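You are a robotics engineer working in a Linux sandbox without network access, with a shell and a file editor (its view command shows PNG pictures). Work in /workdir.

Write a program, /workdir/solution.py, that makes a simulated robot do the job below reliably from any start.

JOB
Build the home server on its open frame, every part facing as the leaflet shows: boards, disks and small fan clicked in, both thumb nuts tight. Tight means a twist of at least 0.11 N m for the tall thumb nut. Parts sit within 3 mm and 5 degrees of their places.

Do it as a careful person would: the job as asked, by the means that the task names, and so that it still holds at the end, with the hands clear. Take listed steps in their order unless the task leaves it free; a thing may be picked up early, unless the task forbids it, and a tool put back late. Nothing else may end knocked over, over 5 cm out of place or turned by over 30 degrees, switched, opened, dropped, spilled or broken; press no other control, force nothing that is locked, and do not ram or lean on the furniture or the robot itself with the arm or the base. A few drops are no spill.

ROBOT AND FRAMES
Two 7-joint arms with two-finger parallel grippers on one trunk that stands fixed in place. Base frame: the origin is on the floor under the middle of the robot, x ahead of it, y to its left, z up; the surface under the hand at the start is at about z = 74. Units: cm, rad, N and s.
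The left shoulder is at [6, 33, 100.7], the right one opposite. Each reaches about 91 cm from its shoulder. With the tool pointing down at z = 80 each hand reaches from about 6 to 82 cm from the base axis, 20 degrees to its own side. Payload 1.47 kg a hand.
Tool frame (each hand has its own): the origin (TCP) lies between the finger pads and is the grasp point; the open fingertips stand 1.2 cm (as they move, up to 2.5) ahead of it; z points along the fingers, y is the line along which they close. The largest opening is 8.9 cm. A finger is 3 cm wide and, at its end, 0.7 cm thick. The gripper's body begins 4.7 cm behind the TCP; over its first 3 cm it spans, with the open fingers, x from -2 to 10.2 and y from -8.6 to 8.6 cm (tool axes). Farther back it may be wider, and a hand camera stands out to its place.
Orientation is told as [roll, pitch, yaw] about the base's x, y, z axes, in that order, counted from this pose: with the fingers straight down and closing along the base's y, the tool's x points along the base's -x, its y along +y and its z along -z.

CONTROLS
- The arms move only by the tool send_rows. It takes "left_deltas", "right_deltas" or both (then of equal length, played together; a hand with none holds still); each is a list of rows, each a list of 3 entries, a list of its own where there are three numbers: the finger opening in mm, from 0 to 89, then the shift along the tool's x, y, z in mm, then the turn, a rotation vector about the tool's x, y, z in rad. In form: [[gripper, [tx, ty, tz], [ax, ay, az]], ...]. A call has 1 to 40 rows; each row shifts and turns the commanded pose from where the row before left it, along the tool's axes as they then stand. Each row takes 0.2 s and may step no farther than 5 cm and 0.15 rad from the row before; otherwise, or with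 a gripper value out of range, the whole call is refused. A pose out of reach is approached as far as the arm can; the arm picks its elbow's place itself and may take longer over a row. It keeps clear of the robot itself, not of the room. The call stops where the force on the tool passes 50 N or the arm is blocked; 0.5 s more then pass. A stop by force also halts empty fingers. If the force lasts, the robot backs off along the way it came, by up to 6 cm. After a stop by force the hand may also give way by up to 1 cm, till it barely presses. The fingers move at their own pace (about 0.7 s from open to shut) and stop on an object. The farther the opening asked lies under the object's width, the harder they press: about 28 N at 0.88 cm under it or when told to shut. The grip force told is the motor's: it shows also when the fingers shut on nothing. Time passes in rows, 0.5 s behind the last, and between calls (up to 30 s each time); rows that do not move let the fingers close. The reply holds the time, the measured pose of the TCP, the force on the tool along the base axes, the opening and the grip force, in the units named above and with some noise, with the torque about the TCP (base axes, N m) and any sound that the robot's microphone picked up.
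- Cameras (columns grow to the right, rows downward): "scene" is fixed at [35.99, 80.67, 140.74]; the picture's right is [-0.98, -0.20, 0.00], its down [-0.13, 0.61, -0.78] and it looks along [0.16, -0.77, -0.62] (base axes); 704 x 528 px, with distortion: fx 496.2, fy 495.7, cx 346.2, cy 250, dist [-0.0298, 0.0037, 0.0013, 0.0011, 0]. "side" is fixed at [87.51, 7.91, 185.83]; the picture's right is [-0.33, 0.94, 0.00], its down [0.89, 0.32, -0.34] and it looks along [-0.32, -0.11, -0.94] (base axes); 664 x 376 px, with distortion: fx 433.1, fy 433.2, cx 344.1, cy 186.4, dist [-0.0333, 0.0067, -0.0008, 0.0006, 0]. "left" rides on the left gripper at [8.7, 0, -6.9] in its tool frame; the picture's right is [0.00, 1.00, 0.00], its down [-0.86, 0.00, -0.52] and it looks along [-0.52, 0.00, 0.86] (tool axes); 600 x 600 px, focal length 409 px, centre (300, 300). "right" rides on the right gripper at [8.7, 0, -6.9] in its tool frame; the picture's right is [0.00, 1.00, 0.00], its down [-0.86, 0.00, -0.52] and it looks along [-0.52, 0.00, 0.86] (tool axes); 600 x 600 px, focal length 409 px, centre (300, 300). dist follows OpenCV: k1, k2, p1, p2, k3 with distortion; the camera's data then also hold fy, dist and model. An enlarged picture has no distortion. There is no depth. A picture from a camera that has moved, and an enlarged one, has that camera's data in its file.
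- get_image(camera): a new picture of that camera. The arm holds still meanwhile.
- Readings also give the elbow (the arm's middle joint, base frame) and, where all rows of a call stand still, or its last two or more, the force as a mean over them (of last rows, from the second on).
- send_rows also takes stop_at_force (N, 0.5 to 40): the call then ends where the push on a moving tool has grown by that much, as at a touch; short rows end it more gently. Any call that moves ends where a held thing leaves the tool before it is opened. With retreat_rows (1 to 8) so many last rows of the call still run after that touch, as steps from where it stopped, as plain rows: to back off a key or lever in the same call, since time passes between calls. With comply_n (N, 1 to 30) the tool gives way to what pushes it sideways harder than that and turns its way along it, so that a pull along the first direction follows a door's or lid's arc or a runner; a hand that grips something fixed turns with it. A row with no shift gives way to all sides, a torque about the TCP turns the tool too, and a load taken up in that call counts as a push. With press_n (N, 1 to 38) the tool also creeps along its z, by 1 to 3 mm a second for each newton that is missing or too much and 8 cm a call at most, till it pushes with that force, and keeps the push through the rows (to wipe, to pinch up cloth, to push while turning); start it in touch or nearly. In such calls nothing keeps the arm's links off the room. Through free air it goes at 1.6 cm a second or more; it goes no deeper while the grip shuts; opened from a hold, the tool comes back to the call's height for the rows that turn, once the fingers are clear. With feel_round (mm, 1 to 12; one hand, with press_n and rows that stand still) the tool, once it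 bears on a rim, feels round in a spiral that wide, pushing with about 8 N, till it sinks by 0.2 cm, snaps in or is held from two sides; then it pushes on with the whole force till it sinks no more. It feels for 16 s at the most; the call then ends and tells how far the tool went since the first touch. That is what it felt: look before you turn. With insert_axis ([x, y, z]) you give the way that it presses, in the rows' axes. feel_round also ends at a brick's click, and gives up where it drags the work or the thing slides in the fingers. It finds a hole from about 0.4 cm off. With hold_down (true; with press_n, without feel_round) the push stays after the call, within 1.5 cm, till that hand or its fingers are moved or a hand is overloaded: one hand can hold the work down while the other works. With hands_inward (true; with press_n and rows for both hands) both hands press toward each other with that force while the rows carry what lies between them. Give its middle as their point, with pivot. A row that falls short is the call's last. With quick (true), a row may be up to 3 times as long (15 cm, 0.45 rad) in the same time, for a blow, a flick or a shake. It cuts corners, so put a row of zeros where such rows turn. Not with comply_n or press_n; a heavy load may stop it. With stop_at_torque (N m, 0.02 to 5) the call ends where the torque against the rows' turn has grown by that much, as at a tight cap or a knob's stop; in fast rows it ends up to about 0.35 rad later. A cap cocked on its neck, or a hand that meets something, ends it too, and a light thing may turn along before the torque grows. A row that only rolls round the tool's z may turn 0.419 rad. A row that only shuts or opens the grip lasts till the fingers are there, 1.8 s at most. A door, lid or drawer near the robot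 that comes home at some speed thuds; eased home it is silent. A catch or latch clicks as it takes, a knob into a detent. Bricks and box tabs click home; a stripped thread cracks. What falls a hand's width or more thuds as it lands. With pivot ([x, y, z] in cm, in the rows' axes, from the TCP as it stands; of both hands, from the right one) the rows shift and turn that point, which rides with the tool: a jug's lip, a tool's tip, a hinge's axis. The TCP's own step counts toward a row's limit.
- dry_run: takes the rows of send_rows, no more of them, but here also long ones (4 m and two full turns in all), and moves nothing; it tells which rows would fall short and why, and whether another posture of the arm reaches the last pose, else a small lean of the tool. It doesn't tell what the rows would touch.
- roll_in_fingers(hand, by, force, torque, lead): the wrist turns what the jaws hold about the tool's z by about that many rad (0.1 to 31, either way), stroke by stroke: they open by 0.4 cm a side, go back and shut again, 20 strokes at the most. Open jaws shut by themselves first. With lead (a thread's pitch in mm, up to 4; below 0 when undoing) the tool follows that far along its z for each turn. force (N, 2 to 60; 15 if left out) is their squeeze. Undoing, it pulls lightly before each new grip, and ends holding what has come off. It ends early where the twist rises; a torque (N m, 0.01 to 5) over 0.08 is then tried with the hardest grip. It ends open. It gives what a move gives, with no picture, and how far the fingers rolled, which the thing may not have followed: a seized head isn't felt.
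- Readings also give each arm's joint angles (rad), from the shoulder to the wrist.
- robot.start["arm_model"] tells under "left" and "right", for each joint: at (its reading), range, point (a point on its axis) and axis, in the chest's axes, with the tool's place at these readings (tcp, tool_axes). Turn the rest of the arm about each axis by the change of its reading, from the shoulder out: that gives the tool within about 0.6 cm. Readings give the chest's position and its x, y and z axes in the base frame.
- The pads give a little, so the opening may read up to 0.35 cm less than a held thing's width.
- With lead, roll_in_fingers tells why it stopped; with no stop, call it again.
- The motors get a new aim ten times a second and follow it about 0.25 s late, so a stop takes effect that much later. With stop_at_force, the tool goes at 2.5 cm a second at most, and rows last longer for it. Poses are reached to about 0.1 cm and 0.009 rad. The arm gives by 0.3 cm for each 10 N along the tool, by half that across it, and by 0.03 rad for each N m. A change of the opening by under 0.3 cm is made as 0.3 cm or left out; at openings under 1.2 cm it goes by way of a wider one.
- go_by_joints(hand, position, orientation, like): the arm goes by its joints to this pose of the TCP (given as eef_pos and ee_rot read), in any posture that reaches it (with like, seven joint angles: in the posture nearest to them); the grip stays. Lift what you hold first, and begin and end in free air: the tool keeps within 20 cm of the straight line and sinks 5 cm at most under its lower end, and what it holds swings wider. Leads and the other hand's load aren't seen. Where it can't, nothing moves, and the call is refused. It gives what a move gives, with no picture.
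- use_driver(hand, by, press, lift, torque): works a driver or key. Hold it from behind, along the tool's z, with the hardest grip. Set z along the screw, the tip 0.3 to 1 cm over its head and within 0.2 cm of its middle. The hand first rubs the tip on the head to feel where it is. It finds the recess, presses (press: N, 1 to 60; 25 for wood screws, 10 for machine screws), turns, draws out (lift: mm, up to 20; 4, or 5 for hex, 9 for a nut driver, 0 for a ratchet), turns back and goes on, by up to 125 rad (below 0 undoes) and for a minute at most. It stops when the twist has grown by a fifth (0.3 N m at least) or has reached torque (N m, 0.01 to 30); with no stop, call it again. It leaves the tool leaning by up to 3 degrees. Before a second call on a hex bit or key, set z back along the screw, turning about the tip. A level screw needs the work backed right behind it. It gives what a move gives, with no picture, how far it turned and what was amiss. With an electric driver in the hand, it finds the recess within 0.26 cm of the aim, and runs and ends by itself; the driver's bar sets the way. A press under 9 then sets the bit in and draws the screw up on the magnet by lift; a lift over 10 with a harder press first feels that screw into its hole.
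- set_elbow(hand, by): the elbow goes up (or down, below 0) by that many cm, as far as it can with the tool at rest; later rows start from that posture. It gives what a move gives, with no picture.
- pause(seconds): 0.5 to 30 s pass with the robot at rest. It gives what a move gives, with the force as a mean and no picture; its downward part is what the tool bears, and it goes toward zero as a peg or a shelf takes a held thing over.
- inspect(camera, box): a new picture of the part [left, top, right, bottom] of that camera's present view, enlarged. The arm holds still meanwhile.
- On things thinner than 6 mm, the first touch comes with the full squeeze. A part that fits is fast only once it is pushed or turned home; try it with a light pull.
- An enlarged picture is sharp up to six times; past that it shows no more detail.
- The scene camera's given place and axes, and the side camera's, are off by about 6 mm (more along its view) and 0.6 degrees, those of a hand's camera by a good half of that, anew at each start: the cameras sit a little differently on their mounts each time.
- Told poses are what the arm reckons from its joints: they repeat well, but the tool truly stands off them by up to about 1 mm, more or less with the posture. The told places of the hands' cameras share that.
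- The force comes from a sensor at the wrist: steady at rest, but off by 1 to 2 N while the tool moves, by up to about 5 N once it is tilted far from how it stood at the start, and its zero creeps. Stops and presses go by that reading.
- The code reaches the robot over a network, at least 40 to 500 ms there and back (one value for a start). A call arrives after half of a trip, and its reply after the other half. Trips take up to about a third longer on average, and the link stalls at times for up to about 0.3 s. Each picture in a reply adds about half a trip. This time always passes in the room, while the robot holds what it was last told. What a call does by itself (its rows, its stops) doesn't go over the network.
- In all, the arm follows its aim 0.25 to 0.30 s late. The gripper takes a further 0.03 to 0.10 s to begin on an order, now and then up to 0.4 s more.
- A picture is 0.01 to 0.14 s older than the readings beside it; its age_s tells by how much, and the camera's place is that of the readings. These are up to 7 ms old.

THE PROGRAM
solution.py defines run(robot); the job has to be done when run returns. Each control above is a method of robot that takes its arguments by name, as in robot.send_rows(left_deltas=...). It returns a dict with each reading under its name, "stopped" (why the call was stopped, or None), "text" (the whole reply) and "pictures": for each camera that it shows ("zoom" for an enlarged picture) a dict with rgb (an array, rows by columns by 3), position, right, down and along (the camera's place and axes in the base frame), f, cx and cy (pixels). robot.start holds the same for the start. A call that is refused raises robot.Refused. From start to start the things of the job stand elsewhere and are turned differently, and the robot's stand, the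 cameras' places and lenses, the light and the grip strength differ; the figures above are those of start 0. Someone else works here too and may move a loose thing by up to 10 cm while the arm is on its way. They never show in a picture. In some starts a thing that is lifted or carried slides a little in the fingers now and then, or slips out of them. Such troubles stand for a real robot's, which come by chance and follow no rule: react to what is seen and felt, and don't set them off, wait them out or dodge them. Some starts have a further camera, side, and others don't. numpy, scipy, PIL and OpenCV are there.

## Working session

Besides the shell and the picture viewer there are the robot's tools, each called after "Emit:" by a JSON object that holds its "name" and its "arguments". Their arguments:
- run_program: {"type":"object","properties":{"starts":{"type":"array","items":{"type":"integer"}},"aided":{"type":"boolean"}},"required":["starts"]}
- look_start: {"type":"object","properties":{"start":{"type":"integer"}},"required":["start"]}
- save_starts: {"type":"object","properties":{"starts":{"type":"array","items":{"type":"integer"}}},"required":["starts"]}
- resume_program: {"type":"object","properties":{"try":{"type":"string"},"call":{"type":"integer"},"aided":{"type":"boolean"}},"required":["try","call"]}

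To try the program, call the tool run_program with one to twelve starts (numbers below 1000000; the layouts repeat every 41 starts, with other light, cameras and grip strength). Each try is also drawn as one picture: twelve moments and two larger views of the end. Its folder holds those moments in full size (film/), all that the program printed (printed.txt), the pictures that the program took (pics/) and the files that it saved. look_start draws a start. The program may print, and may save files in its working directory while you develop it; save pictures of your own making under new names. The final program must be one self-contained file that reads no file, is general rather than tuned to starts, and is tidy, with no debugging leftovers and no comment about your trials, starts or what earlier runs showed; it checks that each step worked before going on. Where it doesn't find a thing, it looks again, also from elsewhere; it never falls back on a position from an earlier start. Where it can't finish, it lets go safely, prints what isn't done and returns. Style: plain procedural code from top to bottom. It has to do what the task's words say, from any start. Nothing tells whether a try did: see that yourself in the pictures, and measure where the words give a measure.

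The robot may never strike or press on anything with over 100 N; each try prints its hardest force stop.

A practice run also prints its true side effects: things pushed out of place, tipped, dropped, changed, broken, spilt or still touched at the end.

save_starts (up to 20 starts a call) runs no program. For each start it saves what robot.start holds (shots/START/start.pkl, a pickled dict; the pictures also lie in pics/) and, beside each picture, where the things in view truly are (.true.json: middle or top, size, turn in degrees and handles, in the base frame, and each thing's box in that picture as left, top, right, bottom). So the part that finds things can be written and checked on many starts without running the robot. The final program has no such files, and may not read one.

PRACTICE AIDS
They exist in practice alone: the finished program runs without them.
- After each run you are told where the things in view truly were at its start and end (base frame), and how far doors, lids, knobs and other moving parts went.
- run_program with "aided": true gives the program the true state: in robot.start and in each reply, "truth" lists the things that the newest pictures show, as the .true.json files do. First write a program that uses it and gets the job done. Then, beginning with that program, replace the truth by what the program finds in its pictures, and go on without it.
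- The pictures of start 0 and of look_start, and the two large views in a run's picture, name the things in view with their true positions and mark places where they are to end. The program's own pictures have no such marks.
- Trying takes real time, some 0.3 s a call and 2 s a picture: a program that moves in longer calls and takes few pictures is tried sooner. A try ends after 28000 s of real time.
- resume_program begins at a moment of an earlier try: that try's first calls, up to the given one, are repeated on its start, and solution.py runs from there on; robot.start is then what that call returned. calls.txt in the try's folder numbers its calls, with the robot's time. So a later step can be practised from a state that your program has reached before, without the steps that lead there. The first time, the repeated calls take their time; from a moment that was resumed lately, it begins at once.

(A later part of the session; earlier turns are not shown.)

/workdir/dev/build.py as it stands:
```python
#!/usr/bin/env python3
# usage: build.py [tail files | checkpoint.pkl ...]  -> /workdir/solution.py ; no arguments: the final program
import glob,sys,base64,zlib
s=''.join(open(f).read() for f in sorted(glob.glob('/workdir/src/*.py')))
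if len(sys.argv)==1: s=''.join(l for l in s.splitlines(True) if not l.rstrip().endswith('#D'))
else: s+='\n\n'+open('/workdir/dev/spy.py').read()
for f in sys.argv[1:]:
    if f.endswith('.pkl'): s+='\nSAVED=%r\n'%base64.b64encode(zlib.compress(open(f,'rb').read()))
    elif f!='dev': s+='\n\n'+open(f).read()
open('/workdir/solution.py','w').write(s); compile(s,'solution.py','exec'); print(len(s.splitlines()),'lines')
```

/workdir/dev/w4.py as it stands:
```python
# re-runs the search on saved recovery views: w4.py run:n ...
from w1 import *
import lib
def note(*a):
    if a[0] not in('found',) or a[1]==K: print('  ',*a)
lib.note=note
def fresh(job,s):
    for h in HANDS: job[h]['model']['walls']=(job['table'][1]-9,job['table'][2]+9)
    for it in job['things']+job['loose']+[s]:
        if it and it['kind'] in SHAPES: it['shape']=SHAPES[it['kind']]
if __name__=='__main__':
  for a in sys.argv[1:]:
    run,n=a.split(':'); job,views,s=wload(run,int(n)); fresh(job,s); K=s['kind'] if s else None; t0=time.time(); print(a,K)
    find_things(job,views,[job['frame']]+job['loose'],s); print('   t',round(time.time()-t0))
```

Emit:
{"name": "run_program", "arguments": {"starts": [30,31,32,33,34,35,36,37,38,39,40], "aided": false}}

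```text
start 30: the program ran to its end; ended at 1650 s after 794 calls; force stops 0; side effects: none; picture: runs/021_start30/film.png
truly, at the start (base frame, cm): open computer frame middle [67.2, 10.9, 75.7], turned -91.0 degrees; processor middle [55.4, 32.6, 75.3], turned -113.0 degrees; copper cooler middle [49.4, 11.5, 75.8], turned 16.0 degrees; large case fan middle [70.2, -26.0, 78.0], turned -107.0 degrees; large case fan middle [87.4, -23.6, 78.0], turned -86.0 degrees; power supply middle [88.3, -0.7, 78.1], turned -130.0 degrees; motherboard middle [74.3, 53.3, 76.6], turned 87.0 degrees; small orange fan middle [52.6, 56.5, 74.7], turned 116.0 degrees; tall thumb nut middle [46.8, 0.2, 74.8], turned 117.0 degrees; tall thumb nut middle [44.5, 33.5, 74.8], turned -171.0 degrees; red memory stick middle [51.5, -11.7, 76.3], turned -70.0 degrees; blue disk middle [55.7, -23.5, 78.1], turned -70.0 degrees; red memory stick middle [52.9, -15.7, 76.3], turned -70.0 degrees; blue disk middle [57.2, -27.5, 78.1], turned -70.0 degrees; network card middle [72.1, -14.0, 74.7], turned -89.0 degrees; slotted parts holder middle [54.3, -19.6, 75.2], turned -70.0 degrees
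truly, at the end (base frame, cm): open computer frame middle [67.2, 10.9, 75.7], turned -91.0 degrees; processor middle [67.3, 16.7, 76.5], turned -91.0 degrees; copper cooler middle [67.2, 16.7, 78.6], turned -91.0 degrees; large case fan middle [76.5, 10.8, 78.8], turned -91.0 degrees; large case fan middle [76.6, 20.8, 78.8], turned 90.0 degrees; power supply middle [64.5, -2.8, 78.9], turned -91.0 degrees; motherboard middle [65.1, 15.9, 77.3], turned -91.0 degrees; small orange fan middle [67.2, 16.7, 80.7], turned 0.0 degrees; tall thumb nut middle [71.6, 16.6, 79.6], turned -134.0 degrees; tall thumb nut middle [63.0, 16.7, 79.6], turned 115.0 degrees; red memory stick middle [66.2, 11.2, 77.6], turned -91.0 degrees; blue disk middle [64.6, 4.9, 78.3], turned -90.0 degrees; red memory stick middle [66.2, 8.8, 77.6], turned 90.0 degrees; blue disk middle [64.6, 2.1, 78.3], turned -90.0 degrees; network card middle [58.5, 17.6, 79.2], turned -91.0 degrees
Mishap: the nut slipped out of the fingers.
Mishap: the fingers touched something on their way to the nut.
Mishap: the card slipped out of the fingers.
The server is built.

start 31: the program ran to its end; ended at 1583 s after 695 calls; force stops 0; side effects: none; picture: runs/021_start31/film.png
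truly, at the start (base frame, cm): open computer frame middle [63.6, -1.8, 75.7], turned -83.0 degrees; processor middle [41.6, 18.2, 75.3], turned -75.0 degrees; copper cooler middle [51.5, 32.0, 75.8], turned -1.0 degrees; large case fan middle [63.0, -38.2, 78.0], turned -92.0 degrees; large case fan middle [71.4, -38.7, 78.0], turned -105.0 degrees; power supply middle [63.7, -27.7, 78.1], turned -72.0 degrees; motherboard middle [66.9, 31.2, 77.3], turned -74.0 degrees; small orange fan middle [42.8, 26.6, 74.7], turned 16.0 degrees; tall thumb nut middle [41.6, 11.2, 74.8], turned -128.0 degrees; tall thumb nut middle [46.0, -0.9, 74.8], turned 56.0 degrees; red memory stick middle [45.6, -26.5, 76.3], turned -88.0 degrees; blue disk middle [46.0, -39.0, 78.1], turned -88.0 degrees; red memory stick middle [45.8, -30.7, 76.3], turned -88.0 degrees; blue disk middle [46.2, -43.2, 78.1], turned -88.0 degrees; network card middle [64.1, -56.8, 74.7], turned 62.0 degrees; slotted parts holder middle [45.9, -34.8, 75.2], turned -88.0 degrees
truly, at the end (base frame, cm): open computer frame middle [63.6, -1.8, 75.7], turned -83.0 degrees; processor middle [62.9, 3.9, 76.5], turned -83.0 degrees; copper cooler middle [62.9, 4.0, 78.6], turned 97.0 degrees; large case fan middle [71.6, 9.2, 78.8], turned -82.0 degrees; large case fan middle [72.9, -0.6, 78.8], turned -83.0 degrees; power supply middle [62.9, -15.8, 78.9], turned -83.0 degrees; motherboard middle [60.8, 2.8, 77.3], turned -83.0 degrees; small orange fan middle [62.9, 4.0, 80.7], turned -172.0 degrees; tall thumb nut middle [58.6, 3.4, 79.6], turned 15.0 degrees; tall thumb nut middle [67.2, 4.5, 79.6], turned 87.0 degrees; red memory stick middle [62.9, -4.0, 77.6], turned -83.0 degrees; blue disk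 middle [61.9, -8.1, 78.3], turned -83.0 degrees; red memory stick middle [62.6, -1.7, 77.6], turned -83.0 degrees; blue disk middle [62.3, -10.9, 78.3], turned -82.0 degrees; network card middle [54.1, 3.6, 79.2], turned -83.0 degrees
Mishap: the nut slipped out of the fingers.
Mishap: the fingers did not shut properly on the nut.
Mishap: the card slipped out of the fingers.
The server is built.

start 32: the program ran to its end; ended at 1051 s after 484 calls; force stops 0; side effects: none; picture: runs/021_start32/film.png
truly, at the start (base frame, cm): open computer frame middle [67.5, 1.0, 75.7], turned -84.0 degrees; processor middle [55.4, 26.0, 75.3], turned -123.0 degrees; copper cooler middle [53.4, 34.7, 75.8], turned -75.0 degrees; large case fan middle [71.1, -37.3, 78.0], turned -86.0 degrees; large case fan middle [87.6, -20.5, 78.0], turned -108.0 degrees; power supply middle [72.1, -26.0, 78.1], turned -86.0 degrees; motherboard middle [71.2, 35.1, 77.8], turned -170.0 degrees; small orange fan middle [51.2, 43.7, 74.7], turned 65.0 degrees; tall thumb nut middle [46.8, 3.0, 74.8], turned 37.0 degrees; tall thumb nut middle [49.1, -13.6, 74.8], turned -165.0 degrees; red memory stick middle [54.3, -22.7, 76.3], turned -93.0 degrees; blue disk middle [53.6, -35.2, 78.1], turned -93.0 degrees; red memory stick middle [54.1, -26.9, 76.3], turned -93.0 degrees; blue disk middle [53.4, -39.4, 78.1], turned -93.0 degrees; network card middle [53.8, -31.1, 77.9], turned -3.0 degrees; slotted parts holder middle [53.8, -31.0, 75.2], turned -93.0 degrees
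truly, at the end (base frame, cm): open computer frame middle [67.5, 1.0, 75.7], turned -84.0 degrees; processor middle [55.4, 26.0, 75.3], turned -123.0 degrees; copper cooler middle [53.4, 34.7, 75.8], turned -75.0 degrees; large case fan middle [71.1, -37.3, 78.0], turned -86.0 degrees; large case fan middle [87.6, -20.5, 78.0], turned -108.0 degrees; power supply middle [72.1, -26.0, 78.1], turned -86.0 degrees; motherboard middle [71.1, 36.8, 77.6], turned -166.0 degrees; small orange fan middle [51.2, 43.7, 74.7], turned 65.0 degrees; tall thumb nut middle [46.8, 3.0, 74.8], turned 37.0 degrees; tall thumb nut middle [49.1, -13.6, 74.8], turned -165.0 degrees; red memory stick middle [54.3, -22.7, 76.3], turned -93.0 degrees; blue disk middle [53.6, -35.2, 78.1], turned -93.0 degrees; red memory stick middle [54.1, -26.9, 76.3], turned -93.0 degrees; blue disk middle [53.4, -39.4, 78.1], turned -93.0 degrees; network card middle [53.8, -31.1, 77.9], turned -3.0 degrees
Mishap: there was no way to take hold of the board.
Mishap: there was no way to take hold of the board.
Mishap: there was no way to take hold of the board.
Mishap: there was no way to take hold of the board.
Mishap: there was no way to take hold of the board.
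Mishap: there was no way to take hold of the board.
Mishap: there was no way to take hold of the board.
Mishap: there was no way to take hold of the board.
Stopped, as the board could not be fitted.
Not done: board, processor, memory, memory, cooler, nut, nut, small fan, card, disk, disk, power supply, large fan, large fan.

start 33: the program ran to its end; ended at 1696 s after 724 calls; force stops 0; side effects: none; picture: runs/021_start33/film.png
truly, at the start (base frame, cm): open computer frame middle [61.2, 11.2, 75.7], turned -88.0 degrees; processor middle [43.1, 28.8, 75.3], turned -83.0 degrees; copper cooler middle [47.2, 39.6, 75.8], turned -82.0 degrees; large case fan middle [65.2, -12.3, 78.0], turned -92.0 degrees; large case fan middle [72.0, -18.8, 78.0], turned -104.0 degrees; power supply middle [83.3, -19.0, 78.1], turned 138.0 degrees; motherboard middle [64.1, 52.0, 75.7], turned 86.0 degrees; small orange fan middle [46.1, 48.2, 74.7], turned -23.0 degrees; tall thumb nut middle [44.6, 58.7, 74.8], turned 35.0 degrees; tall thumb nut middle [43.6, -1.4, 74.8], turned 96.0 degrees; red memory stick middle [45.8, -15.5, 76.3], turned -89.0 degrees; blue disk middle [46.0, -28.1, 78.1], turned -89.0 degrees; red memory stick middle [45.9, -19.7, 76.3], turned -89.0 degrees; blue disk middle [46.1, -32.3, 78.1], turned -89.0 degrees; network card middle [69.3, -31.2, 74.7], turned -163.0 degrees; slotted parts holder middle [46.0, -23.9, 75.2], turned -89.0 degrees
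truly, at the end (base frame, cm): open computer frame middle [61.2, 11.2, 75.7], turned -88.0 degrees; copper cooler middle [61.0, 17.0, 78.6], turned -88.0 degrees; large case fan middle [70.5, 11.5, 78.8], turned -88.0 degrees; large case fan middle [70.2, 21.5, 78.8], turned 92.0 degrees; power supply middle [59.1, -2.6, 78.9], turned -88.0 degrees; motherboard middle [58.9, 16.2, 77.3], turned -88.0 degrees; small orange fan middle [61.0, 17.0, 80.7], turned 2.0 degrees; tall thumb nut middle [65.3, 17.1, 79.6], turned -141.0 degrees; tall thumb nut middle [56.7, 16.9, 79.6], turned -99.0 degrees; red memory stick middle [60.2, 11.5, 77.6], turned 92.0 degrees; blue disk middle [58.9, 5.2, 78.3], turned -88.0 degrees; red memory stick middle [60.3, 9.1, 77.6], turned 91.0 degrees; blue disk middle [59.0, 2.4, 78.3], turned 92.0 degrees; network card middle [52.2, 17.6, 79.2], turned -88.0 degrees; black foam pad middle [43.2, 28.9, 74.5], turned -83.0 degrees
Mishap: the small fan slipped out of the fingers.
Mishap: the disk slipped out of the fingers.
The server is built.

start 34: the program ran to its end; ended at 1665 s after 733 calls; force stops 0; side effects: none; picture: runs/021_start34/film.png
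truly, at the start (base frame, cm): open computer frame middle [55.4, 10.3, 75.7], turned -93.0 degrees; processor middle [35.9, 27.5, 75.3], turned -75.0 degrees; copper cooler middle [42.7, 45.9, 75.8], turned -179.0 degrees; large case fan middle [54.9, -23.0, 78.0], turned -63.0 degrees; large case fan middle [62.7, -23.4, 78.0], turned -58.0 degrees; power supply middle [64.1, -13.9, 78.1], turned -90.0 degrees; motherboard middle [60.7, 49.5, 76.6], turned 7.0 degrees; small orange fan middle [38.5, 19.6, 74.7], turned -17.0 degrees; tall thumb nut middle [72.0, 14.7, 74.8], turned -30.0 degrees; tall thumb nut middle [35.0, 1.5, 74.8], turned 67.0 degrees; red memory stick middle [40.5, -11.0, 76.3], turned -90.0 degrees; blue disk middle [40.4, -23.6, 78.1], turned -90.0 degrees; red memory stick middle [40.4, -15.2, 76.3], turned -90.0 degrees; blue disk middle [40.3, -27.8, 78.1], turned -90.0 degrees; network card middle [64.8, -37.7, 74.7], turned -75.0 degrees; slotted parts holder middle [40.4, -19.4, 75.2], turned -90.0 degrees
truly, at the end (base frame, cm): open computer frame middle [55.4, 10.3, 75.7], turned -93.0 degrees; processor middle [55.8, 16.1, 76.5], turned -94.0 degrees; copper cooler middle [55.7, 16.1, 78.6], turned 86.0 degrees; large case fan middle [54.9, -23.0, 78.0], turned -63.0 degrees; large case fan middle [62.7, -23.4, 78.0], turned -58.0 degrees; power supply middle [64.1, -13.9, 78.1], turned -90.0 degrees; motherboard middle [53.5, 15.4, 77.3], turned -93.0 degrees; small orange fan middle [55.7, 16.1, 80.7], turned 177.0 degrees; tall thumb nut middle [51.5, 16.3, 79.6], turned -98.0 degrees; tall thumb nut middle [60.1, 15.8, 79.6], turned -106.0 degrees; red memory stick middle [54.4, 10.6, 77.6], turned -93.0 degrees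; blue disk middle [40.4, -23.6, 78.1], turned -90.0 degrees; red memory stick middle [54.3, 8.2, 77.6], turned -93.0 degrees; blue disk middle [40.3, -27.8, 78.1], turned -90.0 degrees; network card middle [83.4, 5.2, 74.7], turned 62.0 degrees; black foam pad middle [35.9, 27.5, 74.5], turned -75.0 degrees
Mishap: the card slipped out of the fingers.
Mishap: the card is not to be seen.
Mishap: the card is not to be seen.
Mishap: the card is not to be seen.
Mishap: the card is not to be seen.
Mishap: the card is not to be seen.
Mishap: the card is not to be seen.
Mishap: the card is not to be seen.
Stopped, as the card could not be fitted.
Not done: card, disk, disk, power supply, large fan, large fan.

start 35: the program ran to its end; ended at 1237 s after 559 calls; force stops 0; side effects: none; picture: runs/021_start35/film.png
truly, at the start (base frame, cm): open computer frame middle [57.5, 10.0, 75.7], turned -90.0 degrees; processor middle [41.8, 32.6, 75.3], turned -116.0 degrees; copper cooler middle [34.4, 18.8, 75.8], turned 157.0 degrees; large case fan middle [59.3, -15.3, 78.0], turned -81.0 degrees; large case fan middle [67.0, -24.2, 78.0], turned -80.0 degrees; power supply middle [80.7, -10.9, 78.1], turned -39.0 degrees; motherboard middle [63.8, 49.9, 76.6], turned 101.0 degrees; small orange fan middle [38.3, 54.3, 74.7], turned 138.0 degrees; tall thumb nut middle [37.0, 8.7, 74.8], turned 123.0 degrees; tall thumb nut middle [42.8, 25.9, 74.8], turned -95.0 degrees; red memory stick middle [45.2, -15.7, 76.3], turned -93.0 degrees; blue disk middle [44.5, -28.2, 78.1], turned -93.0 degrees; red memory stick middle [44.9, -19.9, 76.3], turned -93.0 degrees; blue disk middle [44.2, -32.4, 78.1], turned -93.0 degrees; network card middle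 [38.0, -1.8, 74.7], turned 137.0 degrees; slotted parts holder middle [44.7, -24.0, 75.2], turned -93.0 degrees
truly, at the end (base frame, cm): open computer frame middle [57.5, 10.0, 75.7], turned -90.0 degrees; processor middle [57.6, 15.8, 76.5], turned -90.0 degrees; copper cooler middle [57.5, 15.7, 78.6], turned -90.0 degrees; large case fan middle [66.8, 9.9, 78.8], turned -90.0 degrees; large case fan middle [66.9, 19.9, 78.8], turned -90.0 degrees; power supply middle [55.0, -3.7, 78.9], turned -90.0 degrees; motherboard middle [55.3, 15.0, 77.3], turned -90.0 degrees; small orange fan middle [57.5, 15.7, 80.7], turned 90.0 degrees; tall thumb nut middle [61.8, 15.8, 79.6], turned -99.0 degrees; tall thumb nut middle [53.2, 15.9, 79.6], turned -106.0 degrees; red memory stick middle [56.5, 10.3, 77.6], turned -90.0 degrees; blue disk middle [55.0, 4.0, 78.3], turned -90.0 degrees; red memory stick middle [56.5, 7.9, 77.6], turned 90.0 degrees; blue disk middle [54.9, 1.2, 78.3], turned 90.0 degrees; network card middle [48.7, 16.7, 79.2], turned -90.0 degrees; black foam pad middle [41.8, 32.6, 74.5], turned -117.0 degrees
The server is built.

start 36: the program ran to its end; ended at 1273 s after 613 calls; force stops 0; side effects: none; picture: runs/021_start36/film.png
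truly, at the start (base frame, cm): open computer frame middle [55.9, -0.8, 75.7], turned -92.0 degrees; processor middle [37.6, 11.0, 75.3], turned -90.0 degrees; copper cooler middle [44.1, 43.8, 75.8], turned -3.0 degrees; large case fan middle [58.0, -36.7, 78.0], turned -69.0 degrees; large case fan middle [74.5, -34.5, 78.0], turned -64.0 degrees; power supply middle [82.3, -13.2, 78.1], turned 151.0 degrees; motherboard middle [61.2, 46.4, 76.4], turned 7.0 degrees; small orange fan middle [35.8, 52.6, 74.7], turned -89.0 degrees; tall thumb nut middle [43.5, 19.7, 74.8], turned 105.0 degrees; tall thumb nut middle [50.1, 21.2, 74.8], turned -151.0 degrees; red memory stick middle [41.9, -21.6, 76.3], turned -89.0 degrees; blue disk middle [42.3, -34.2, 78.1], turned -89.0 degrees; red memory stick middle [42.1, -25.8, 76.3], turned -89.0 degrees; blue disk middle [42.4, -38.4, 78.1], turned -89.0 degrees; network card middle [46.5, -48.9, 74.7], turned -167.0 degrees; pink foam pad middle [58.6, 32.6, 74.7], turned -84.0 degrees
truly, at the end (base frame, cm): open computer frame middle [55.9, -0.7, 75.7], turned -92.0 degrees; processor middle [56.1, 5.1, 76.5], turned -92.0 degrees; copper cooler middle [56.1, 5.1, 78.6], turned -91.0 degrees; large case fan middle [65.2, -1.0, 78.8], turned 88.0 degrees; large case fan middle [65.5, 9.0, 78.8], turned 88.0 degrees; power supply middle [53.0, -14.4, 78.9], turned -92.0 degrees; motherboard middle [53.8, 4.3, 77.3], turned -92.0 degrees; small orange fan middle [56.1, 5.1, 80.7], turned -91.0 degrees; tall thumb nut middle [51.7, 5.2, 79.6], turned -105.0 degrees; tall thumb nut middle [60.3, 4.9, 79.6], turned -105.0 degrees; red memory stick middle [54.8, -2.8, 77.6], turned -92.0 degrees; blue disk middle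 [53.2, -6.7, 78.3], turned -92.0 degrees; red memory stick middle [54.9, -0.4, 77.6], turned -92.0 degrees; blue disk middle [53.1, -9.5, 78.3], turned -92.0 degrees; network card middle [47.3, 6.1, 79.2], turned -91.0 degrees; slotted parts holder middle [42.2, -30.0, 75.2], turned -88.0 degrees
Mishap: the small fan does not sit as it should.
The server is built.

start 37: the program ran to its end; ended at 1261 s after 552 calls; force stops 0; side effects: none; picture: runs/021_start37/film.png
truly, at the start (base frame, cm): open computer frame middle [64.7, 5.7, 75.7], turned -88.0 degrees; processor middle [57.2, 27.2, 75.3], turned -85.0 degrees; copper cooler middle [53.2, 41.0, 75.8], turned 10.0 degrees; large case fan middle [73.7, -19.2, 78.0], turned -105.0 degrees; large case fan middle [84.9, -25.5, 78.0], turned -127.0 degrees; power supply middle [83.6, -7.4, 78.1], turned -22.0 degrees; motherboard middle [73.5, 35.1, 77.1], turned -101.0 degrees; small orange fan middle [67.6, 49.8, 74.7], turned 110.0 degrees; tall thumb nut middle [44.8, 9.0, 74.8], turned -17.0 degrees; tall thumb nut middle [45.0, -12.7, 74.8], turned -151.0 degrees; red memory stick middle [54.2, -21.1, 76.3], turned -98.0 degrees; blue disk middle [52.4, -33.5, 78.1], turned -98.0 degrees; red memory stick middle [53.6, -25.2, 76.3], turned -98.0 degrees; blue disk middle [51.8, -37.7, 78.1], turned -98.0 degrees; network card middle [67.1, -31.4, 74.7], turned 100.0 degrees; slotted parts holder middle [53.0, -29.3, 75.2], turned -98.0 degrees
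truly, at the end (base frame, cm): open computer frame middle [64.7, 5.7, 75.7], turned -88.0 degrees; processor middle [64.5, 11.5, 76.5], turned -88.0 degrees; copper cooler middle [64.5, 11.6, 78.6], turned 92.0 degrees; large case fan middle [74.0, 6.0, 78.8], turned -88.0 degrees; large case fan middle [73.6, 16.1, 78.8], turned -88.0 degrees; power supply middle [62.6, -8.1, 78.9], turned -88.0 degrees; motherboard middle [62.3, 10.6, 77.3], turned -88.0 degrees; small orange fan middle [64.5, 11.6, 80.7], turned 2.0 degrees; tall thumb nut middle [68.8, 11.6, 79.6], turned -99.0 degrees; tall thumb nut middle [60.2, 11.4, 79.6], turned -96.0 degrees; red memory stick middle [63.7, 6.0, 77.6], turned 92.0 degrees; blue disk middle [62.4, -0.4, 78.3], turned 92.0 degrees; red memory stick middle [63.8, 3.6, 77.6], turned 92.0 degrees; blue disk middle [62.5, -3.2, 78.3], turned -88.0 degrees; network card middle [55.7, 12.0, 79.2], turned -88.0 degrees
The server is built.

start 38: the program ran to its end; ended at 972 s after 472 calls; force stops 0; side effects: pc cpu on the floor; picture: runs/021_start38/film.png
truly, at the start (base frame, cm): open computer frame middle [55.2, -3.5, 75.7], turned -92.0 degrees; processor middle [47.1, 18.5, 75.3], turned -77.0 degrees; copper cooler middle [48.4, 35.2, 75.8], turned 108.0 degrees; large case fan middle [61.0, -37.6, 78.0], turned -82.0 degrees; large case fan middle [72.2, -41.3, 78.0], turned -91.0 degrees; power supply middle [82.0, -31.5, 78.1], turned 36.0 degrees; motherboard middle [67.5, 34.1, 77.5], turned -82.0 degrees; small orange fan middle [50.1, 44.3, 74.7], turned 68.0 degrees; tall thumb nut middle [40.3, 14.8, 74.8], turned -173.0 degrees; tall thumb nut middle [66.9, 18.2, 74.8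], turned 117.0 degrees; red memory stick middle [47.0, -26.0, 76.3], turned -88.0 degrees; blue disk middle [47.4, -38.7, 78.1], turned -88.0 degrees; red memory stick middle [47.1, -30.2, 76.3], turned -88.0 degrees; blue disk middle [47.6, -42.7, 78.1], turned -88.0 degrees; network card middle [52.8, -36.0, 77.4], turned -167.0 degrees; slotted parts holder middle [47.3, -34.4, 75.2], turned -88.0 degrees
truly, at the end (base frame, cm): open computer frame middle [55.2, -3.5, 75.7], turned -92.0 degrees; processor middle [-2.7, 29.9, 2.0], turned 138.0 degrees; copper cooler middle [48.4, 35.2, 75.8], turned 108.0 degrees; large case fan middle [61.0, -37.6, 78.0], turned -82.0 degrees; large case fan middle [72.2, -41.3, 78.0], turned -91.0 degrees; power supply middle [82.0, -31.5, 78.1], turned 36.0 degrees; motherboard middle [53.2, 1.5, 77.3], turned -91.0 degrees; small orange fan middle [50.1, 44.3, 74.7], turned 68.0 degrees; tall thumb nut middle [40.3, 14.8, 74.8], turned -173.0 degrees; tall thumb nut middle [66.9, 18.2, 74.8], turned 117.0 degrees; red memory stick middle [47.0, -26.0, 76.3], turned -88.0 degrees; blue disk middle [47.4, -38.7, 78.1], turned -88.0 degrees; red memory stick middle [47.1, -30.2, 76.3], turned -88.0 degrees; blue disk middle [47.6, -42.7, 78.1], turned -88.0 degrees; network card middle [52.8, -36.0, 77.4], turned -167.0 degrees
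Mishap: the processor slipped out of the fingers.
Mishap: the processor is not to be seen.
Mishap: the processor is not where it was.
Mishap: there was no way to take hold of the processor.
Mishap: the fingers did not shut properly on the processor.
Mishap: there was no way to take hold of the processor.
Mishap: there was no way to take hold of the processor.
Mishap: there was no way to take hold of the processor.
Stopped, as the processor could not be fitted.
Not done: processor, memory, memory, cooler, nut, nut, small fan, card, disk, disk, power supply, large fan, large fan.

start 39: the program ran to its end; ended at 1235 s after 531 calls; force stops 0; side effects: none; picture: runs/021_start39/film.png
truly, at the start (base frame, cm): open computer frame middle [51.5, 0.0, 75.7], turned -90.0 degrees; processor middle [35.2, 16.8, 75.3], turned -73.0 degrees; copper cooler middle [36.3, 33.5, 75.8], turned 111.0 degrees; large case fan middle [53.5, -25.6, 78.0], turned -72.0 degrees; large case fan middle [58.2, -36.0, 78.0], turned -91.0 degrees; power supply middle [74.7, -27.8, 78.1], turned -165.0 degrees; motherboard middle [52.9, 44.2, 76.6], turned -6.0 degrees; small orange fan middle [33.6, 43.9, 74.7], turned 31.0 degrees; tall thumb nut middle [48.5, 22.9, 74.8], turned -39.0 degrees; tall thumb nut middle [45.8, -19.6, 74.8], turned -59.0 degrees; red memory stick middle [36.6, -26.6, 76.3], turned -90.0 degrees; blue disk middle [36.6, -39.2, 78.1], turned -90.0 degrees; red memory stick middle [36.6, -30.8, 76.3], turned -90.0 degrees; blue disk middle [36.6, -43.4, 78.1], turned -90.0 degrees; network card middle [32.0, -6.0, 74.7], turned 122.0 degrees; slotted parts holder middle [36.6, -35.0, 75.2], turned -90.0 degrees
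truly, at the end (base frame, cm): open computer frame middle [51.5, 0.0, 75.7], turned -90.0 degrees; processor middle [51.5, 5.8, 76.5], turned -90.0 degrees; copper cooler middle [51.6, 5.7, 78.6], turned 90.0 degrees; large case fan middle [60.8, 0.0, 78.8], turned 90.0 degrees; large case fan middle [60.8, 10.0, 78.8], turned -90.0 degrees; power supply middle [49.0, -13.8, 78.9], turned -90.0 degrees; motherboard middle [49.3, 5.0, 77.3], turned -90.0 degrees; small orange fan middle [51.6, 5.7, 80.7], turned -1.0 degrees; tall thumb nut middle [47.2, 5.8, 79.6], turned -106.0 degrees; tall thumb nut middle [55.8, 5.8, 79.6], turned -101.0 degrees; red memory stick middle [50.5, 0.3, 77.6], turned -90.0 degrees; blue disk middle [49.0, -6.0, 78.3], turned -90.0 degrees; red memory stick middle [50.5, -2.1, 77.6], turned -90.0 degrees; blue disk middle [49.0, -8.8, 78.3], turned -90.0 degrees; network card middle [42.7, 6.5, 79.2], turned -90.0 degrees; slotted parts holder middle [36.6, -35.1, 75.2], turned -90.0 degrees
The server is built.

start 40: the program ran to its end; ended at 2083 s after 950 calls; force stops 0; side effects: none; picture: runs/021_start40/film.png
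truly, at the start (base frame, cm): open computer frame middle [70.5, -0.4, 75.7], turned -89.0 degrees; processor middle [53.3, 11.4, 75.3], turned -75.0 degrees; copper cooler middle [51.8, 37.4, 75.8], turned 78.0 degrees; large case fan middle [67.8, -33.0, 78.0], turned -101.0 degrees; large case fan middle [87.5, -28.3, 78.0], turned -83.0 degrees; power supply middle [75.6, -23.4, 78.1], turned 98.0 degrees; motherboard middle [69.9, 34.0, 77.1], turned -95.0 degrees; small orange fan middle [65.4, 42.7, 74.7], turned -137.0 degrees; tall thumb nut middle [53.9, 46.9, 74.8], turned -109.0 degrees; tall thumb nut middle [46.3, -12.1, 74.8], turned 169.0 degrees; red memory stick middle [51.5, -27.2, 76.3], turned -78.0 degrees; blue disk middle [54.1, -39.5, 78.1], turned -78.0 degrees; red memory stick middle [52.4, -31.3, 76.3], turned -78.0 degrees; blue disk middle [55.0, -43.6, 78.1], turned -78.0 degrees; network card middle [77.9, -35.9, 74.7], turned 79.0 degrees; slotted parts holder middle [53.2, -35.4, 75.2], turned -78.0 degrees
truly, at the end (base frame, cm): open computer frame middle [66.3, 0.4, 75.7], turned -92.0 degrees; processor middle [66.6, 6.1, 76.5], turned -92.0 degrees; copper cooler middle [66.6, 6.1, 78.6], turned 87.0 degrees; large case fan middle [75.6, -0.1, 78.8], turned -92.0 degrees; large case fan middle [76.0, 10.0, 78.8], turned -92.0 degrees; power supply middle [63.2, -13.3, 78.9], turned -93.0 degrees; motherboard middle [64.3, 5.5, 77.3], turned -92.0 degrees; small orange fan middle [66.6, 6.1, 80.7], turned 87.0 degrees; tall thumb nut middle [70.9, 6.0, 79.6], turned 45.0 degrees; tall thumb nut middle [62.3, 6.3, 79.6], turned -103.0 degrees; red memory stick middle [65.3, 0.7, 77.6], turned 88.0 degrees; blue disk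 middle [63.6, -5.5, 78.3], turned 88.0 degrees; red memory stick middle [65.2, -1.7, 77.6], turned -92.0 degrees; blue disk middle [63.4, -8.3, 78.3], turned 88.0 degrees; network card middle [57.8, 7.3, 79.2], turned -92.0 degrees
Mishap: the nut cannot be brought to its place.
Mishap: there was no way to take hold of the small fan.
Mishap: the power supply does not go into its place.
The server is built.
```

View /workdir/runs/021_start32/film.png

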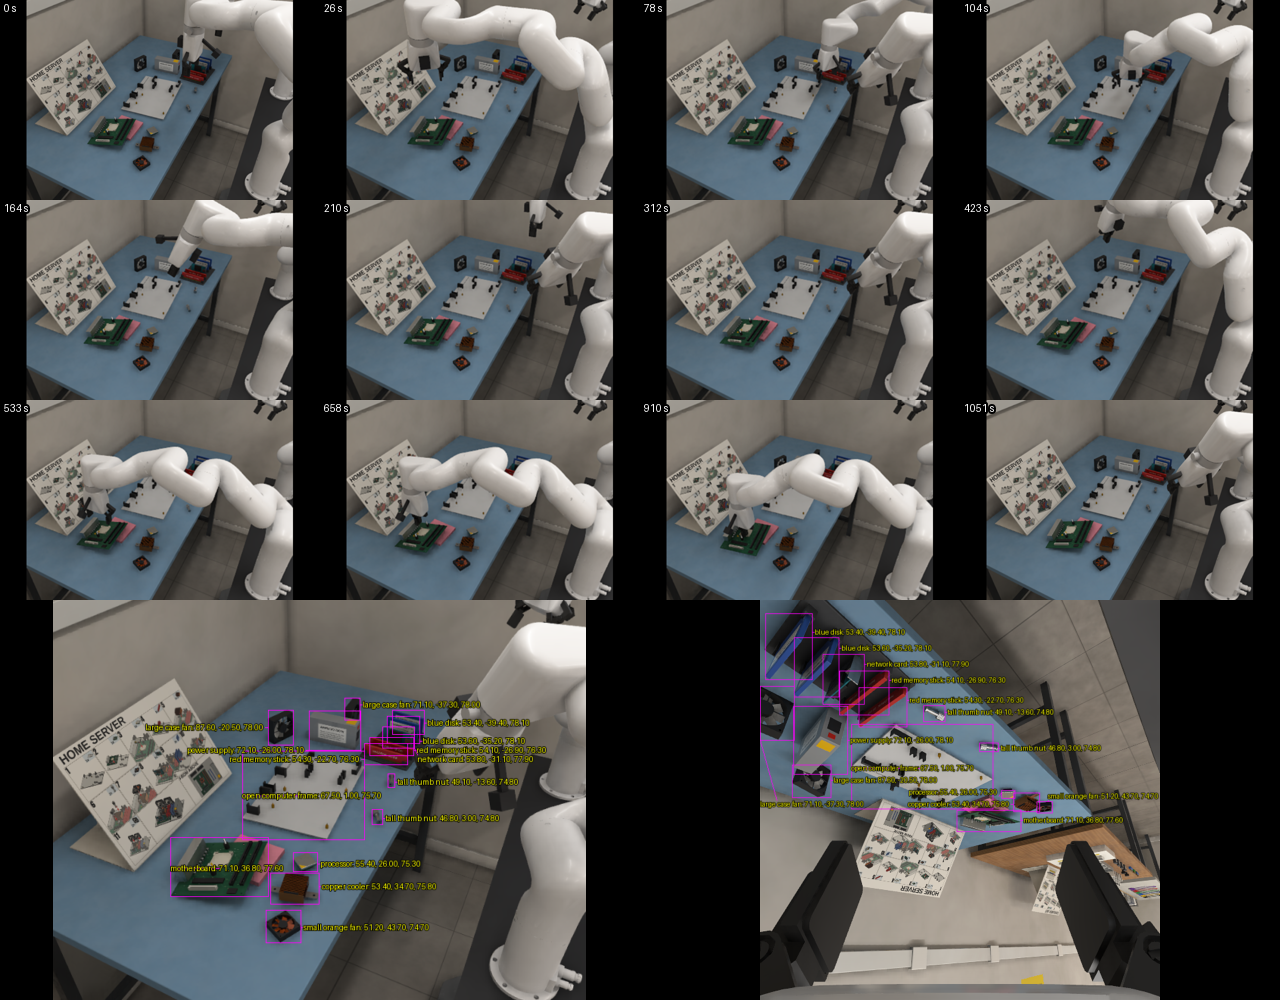

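```bash
cd /workdir; cp solution.py /tmp/solution_021.py; ls runs/021_start32 runs/021_start32/film; ls runs/021_start32/pics | wc -l; ls runs/021_start32/pics | head -8; cat dev/spy.py dev/x2.py dev/w5.py dev/lib.py
```

```text
runs/021_start32:
calls.txt
film
film.png
pics
printed.txt
solution.py

runs/021_start32/film:
00_0s.png
01_26s.png
02_78s.png
03_104s.png
04_164s.png
05_210s.png
06_312s.png
07_423s.png
08_533s.png
09_658s.png
10_910s.png
11_1051s.png
284
000_left.json
000_left.png
000_right.json
000_right.png
000_scene.json
000_scene.png
000_side.json
000_side.png
import pickle,base64,zlib,time
np.set_printoptions(precision=2,suppress=True,linewidth=250)
STATE=dict(calls=0,t=0,snaps=0)
def note(*a):
    with open('log.txt','a') as f: print('%d %.0f'%(STATE['calls'],STATE['t']),*a,file=f)
def told_pose(item):
    T=item['T']; return '%s yaw %.1f tilt %.1f'%(middle_of(item),np.degrees(np.arctan2(T[1,0],T[0,0])),np.degrees(np.arccos(np.clip(T[2,2],-1,1))))
def told_change(A,B):
    return '(%.2f %.2f %.2f | %.1f %.1f %.1f)'%(*(B[:3,3]-A[:3,3]),*np.degrees(rotation_vector(B@inverse(A))))
def snap(job,name,view,items):
    im=view['rgb'].copy()
    for it in items:
        L=outline(view,it,job['things'])
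        if len(L['points'])<1: continue
        o,s=find_edges(view,L,0.1)
        ok=(s*(np.abs(o)<2*(0.6/L['scale']+0.008)[:,None]+0.02)).max(1)>0.12
        for p,k in zip(L['pixels'],ok): cv2.circle(im,(int((p[0]-.5)*16),int((p[1]-.5)*16)),18,(0,255,0) if k else (255,0,255),-1,cv2.LINE_AA,4)
    cv2.imwrite('s%03d_%s.jpg'%(STATE['calls'],name.replace(' ','_')),im[...,::-1])
    keep=lambda t:dict(kind=t['kind'],T=t['T'])
    pickle.dump(dict(view=dict({k:view[k] for k in('T','f','centre','hand')},png=cv2.imencode('.png',view['rgb'])[1]),tools={h:(tool(job,h),opening_of(job,h)) for h in HANDS},items=[keep(t) for t in items],things=[keep(t) for t in job['things']]),open('v%03d.pkl'%STATE['calls'],'wb'))
def keep_views(job,views,suspect):
    keep=lambda t:dict(kind=t['kind'],T=t['T'])
    V=[dict({k:v[k] for k in('T','f','centre','hand')},png=cv2.imencode('.png',v['rgb'])[1],hands=v['hands']) for v in views]
    pickle.dump(dict(views=V,job={k:v for k,v in job.items() if k not in('robot','grips','now')},suspect=suspect),open('w%03d.pkl'%STATE['calls'],'wb'))
class Spy:
    def __init__(s,r): s.r=r; s.start=r.start; s.Refused=r.Refused
    def __getattr__(s,name):
        def call(**k):
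            STATE['calls']+=1
            try: rep=getattr(s.r,name)(**k)
            except s.Refused as e: note('REFUSED',name,e); STATE['calls']-=1; raise
            STATE['t']=rep.get('time',STATE['t'])
            extra=[l for l in rep['text'].split('\n') if not l.startswith(('time','left_','right_','chest'))]
            h=k.get('hand') or k.get('camera') or ('left' if 'left_deltas' in k else 'right')
            with open('calls.log','a') as f: print(STATE['calls'],STATE['t'],name,h,{a:(len(b) if a.endswith('deltas') else np.round(b,2).tolist() if not isinstance(b,str) else b) for a,b in k.items() if a not in('hand','camera','like')},*[rep.get(h+x) for x in('_eef_pos','_wrist_force','_moment','_gripper_width')],rep.get('stopped'),'|',' / '.join(extra),file=f)
            return rep
        return call
def checkpoint(job):
    pickle.dump(dict({k:v for k,v in job.items() if k not in('robot','grips')},now={k:v for k,v in job['now'].items() if k not in('pictures','truth')},STATE=STATE),open('c%03d.pkl'%STATE['calls'],'wb')); note('CHECKPOINT')
SAVED=None
def resume(robot):
    if SAVED is None: return None
    job=pickle.loads(zlib.decompress(base64.b64decode(SAVED))); STATE.update(job.pop('STATE'))
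    job.update(robot=Spy(robot),grips={kind: grips_on(kind) for kind in GRIP_PLACES})
    for it in job['things']+job['loose']:
        if it['kind'] in SHAPES: it['shape']=SHAPES[it['kind']]
    return job
def run(robot):
    job=resume(robot)
    try:
        if job is None:
            job=begin(Spy(robot)); job['steps']=leaflet_steps(); take_stock(job)
        while job['steps']:
            checkpoint(job); mount(job,job['steps'][0]); job['steps'].pop(0)
    except Trouble as e: print('Stopped',e); note('STOPPED',e)
    free_hands(job)
    for h in HANDS: park(job,h)
    print('left:',[s['kind'] for s in job['steps']])
# re-finds and plans on saved recovery views: w5.py run:n ...
from w4 import *
import lib
def prep(a,quiet=True):
    run,n=a.split(':'); job,views,s=wload(run,int(n)); fresh(job,s); job['now']={h+'_gripper_width':8.9 for h in HANDS}
    lib.note=(lambda *a:None) if quiet else (lambda *a: print('  ',*a) if a[0] not in('found','MISSED') or a[1]==s['kind'] else 0)
    for t in job['things']:
        if t['kind']=='leaflet': t['shape']=SHAPES['leaflet stand']
    if not any(t['kind']=='leaflet' for t in job['things']):
        for v in views: study(v,[job['frame']])
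        find_leaflet(job,views)
    steps=[x for x in leaflet_steps() if x['kind']==s['kind']]
    step=steps[min(len([m for m in job['frame']['mounted'] if m['kind']==s['kind']]),len(steps)-1)]; s['seat']=step['seat']
    word={'board':'motherboard','small fan':'orange','large fan':'case fan'}.get(s['kind'],s['kind'])
    if not quiet: print(a,s['kind'],[(t['centre'],t['yaw'],t['tilt']) for t in job.get('truth',[]) if word in t['name']])
    find_things(job,views,[job['frame']]+job['loose'],s)
    return job,views,s,step
def tile(views,p,r,n=5,size=300):
    ims=[]
    for i,v in list(enumerate(views))[::-1]:
        px,d=project(v,np.array(p,float)); s=min(int(r*v['f']/d),290)
        if np.all(px>0) and np.all(px<600) and len(ims)<n:
            im=np.pad(v['rgb'],((300,300),(300,300),(0,0))); x,y=px.astype(int)+300
            ims.append((str(i),cv2.resize(im[y-s:y+s,x-s:x+s],(size,size),interpolation=cv2.INTER_CUBIC)))
    return ims+[('',np.zeros((size,size,3),np.uint8))]*(n-len(ims))
if __name__=='__main__':
    for a in sys.argv[1:]:
        t0=time.time(); prep(a,False); print('   t',round(time.time()-t0),flush=True)
import glob,sys,pickle,json,time
sys.path.insert(0,'/workdir/dev')
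def note(*a): pass
def snap(*a,**k): pass
def keep_views(*a): pass
_s=open('/workdir/dev/spy.py').read(); exec(_s[_s.index('def told_pose'):_s.index('def snap')])
for _f in sorted(glob.glob('/workdir/src/*.py')): exec(compile(open(_f).read(),_f,'exec'))
from PIL import Image
from load import load
from mont import mont
from tab import truth
np.set_printoptions(precision=3,suppress=True,linewidth=200)
KIND={'open computer frame':'frame','motherboard':'board','processor':'processor','red memory stick':'memory','copper cooler':'cooler','tall thumb nut':'nut','small orange fan':'small fan','network card':'card','blue disk':'disk','power supply':'power supply','large case fan':'large fan','slotted parts holder':'holder'}
def mkview(p,r=None,hand=None):
    R=np.column_stack([p['right'],p['down'],p['along']]); R=Rotation.from_matrix(R).as_matrix()
    v=dict(T=pose(p['position'],R),f=p['f'],centre=np.array([p['cx'],p['cy']]),rgb=p['rgb'],log=np.log(p['rgb'].astype(np.float32)+8),hands=[])
    if r is not None:
        Tt=pose(r[hand+'_eef_pos'],Rotation.from_euler('xyz',r[hand+'_ee_rot']).as_matrix()@np.diag([-1.,1,-1]))
        v['hands']=[thing('hand',Tt,hand_shape(r[hand+'_gripper_width'],0.35))]
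    return v
def true_things(s):
    out=[]
    for t in truth(s):
        k=KIND.get(t['name'])
        if not k: continue
        R=turn(0,0,np.radians(t['yaw']))
        if k=='nut' or (k=='card' and t['tilt']>45): R=R@turn(np.pi/2,0,0)
        it=thing(k,R); it['T']=pose(np.array(t['centre'])-R[:3,:3]@it['shape']['middle'],R[:3,:3])
        if k=='frame': it['T'][2,3]=74
        it['truth']=t
        out.append(it)
    return out
def draw(view,items,others,reach=0.1,size=None):
    im=view['rgb'].copy()
    for it in items:
        L=outline(view,it,others)
        if len(L['points'])<1: continue
        o,s=find_edges(view,L,reach)
        ok=(s*(np.abs(o)<2*(0.6/L['scale']+0.008)[:,None]+0.02)).max(1)>0.12
        for p,k in zip(L['pixels'],ok):
            cv2.circle(im,(int((p[0]-.5)*16),int((p[1]-.5)*16)),int(14*max(1,im.shape[0]/700)),(0,255,0) if k else (255,0,255),-1,cv2.LINE_AA,4)
    return im
def save(name,ims,cols,w,h=None):
    Image.fromarray(mont(ims,cols,w,h or w)).save(f'/workdir/view/{name}.png')
def undist(p):
    K=np.array([[p['f'],0,p['cx']-.5],[0,p.get('fy',p['f']),p['cy']-.5],[0,0,1]]); K2=K.copy(); K2[1,1]=p['f']
    q=dict(p); q['rgb']=cv2.undistort(p['rgb'],K,np.array(p.get('dist',[0]*5),float),None,K2); return q
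def start_of(s): return pickle.load(open(f'/workdir/shots/{s}/start.pkl','rb'))
def survey_of(run):
    d=pickle.load(open(f'/workdir/runs/{run}/survey.pkl','rb'))
    for v in d['views']: v['log']=np.log(v['rgb'].astype(np.float32)+8)
    return d
def vload(run,n):
    d=pickle.load(open(f'/workdir/runs/{run}/v{n:03d}.pkl','rb')); v=dict(d['view']); v['rgb']=cv2.imdecode(v.pop('png'),1); v['log']=np.log(v['rgb'].astype(np.float32)+8)
    v['hands']=[thing('hand',T,hand_shape(w,0.3)) for T,w in d['tools'].values()]; v['tool'],v['opening']=d['tools'][v['hand']]
    things=[thing(t['kind'],t['T']) for t in d['things']]
    items=[next((w for w in things if w['kind']==t['kind'] and np.allclose(w['T'],t['T'])),None) or thing(t['kind'],t['T']) for t in d['items']]
    return v,items,things
```

```bash
cd /workdir && cp -r src /tmp/src_021 && python3 dev/build.py dev/x2.py
```

```text
2185 lines
```

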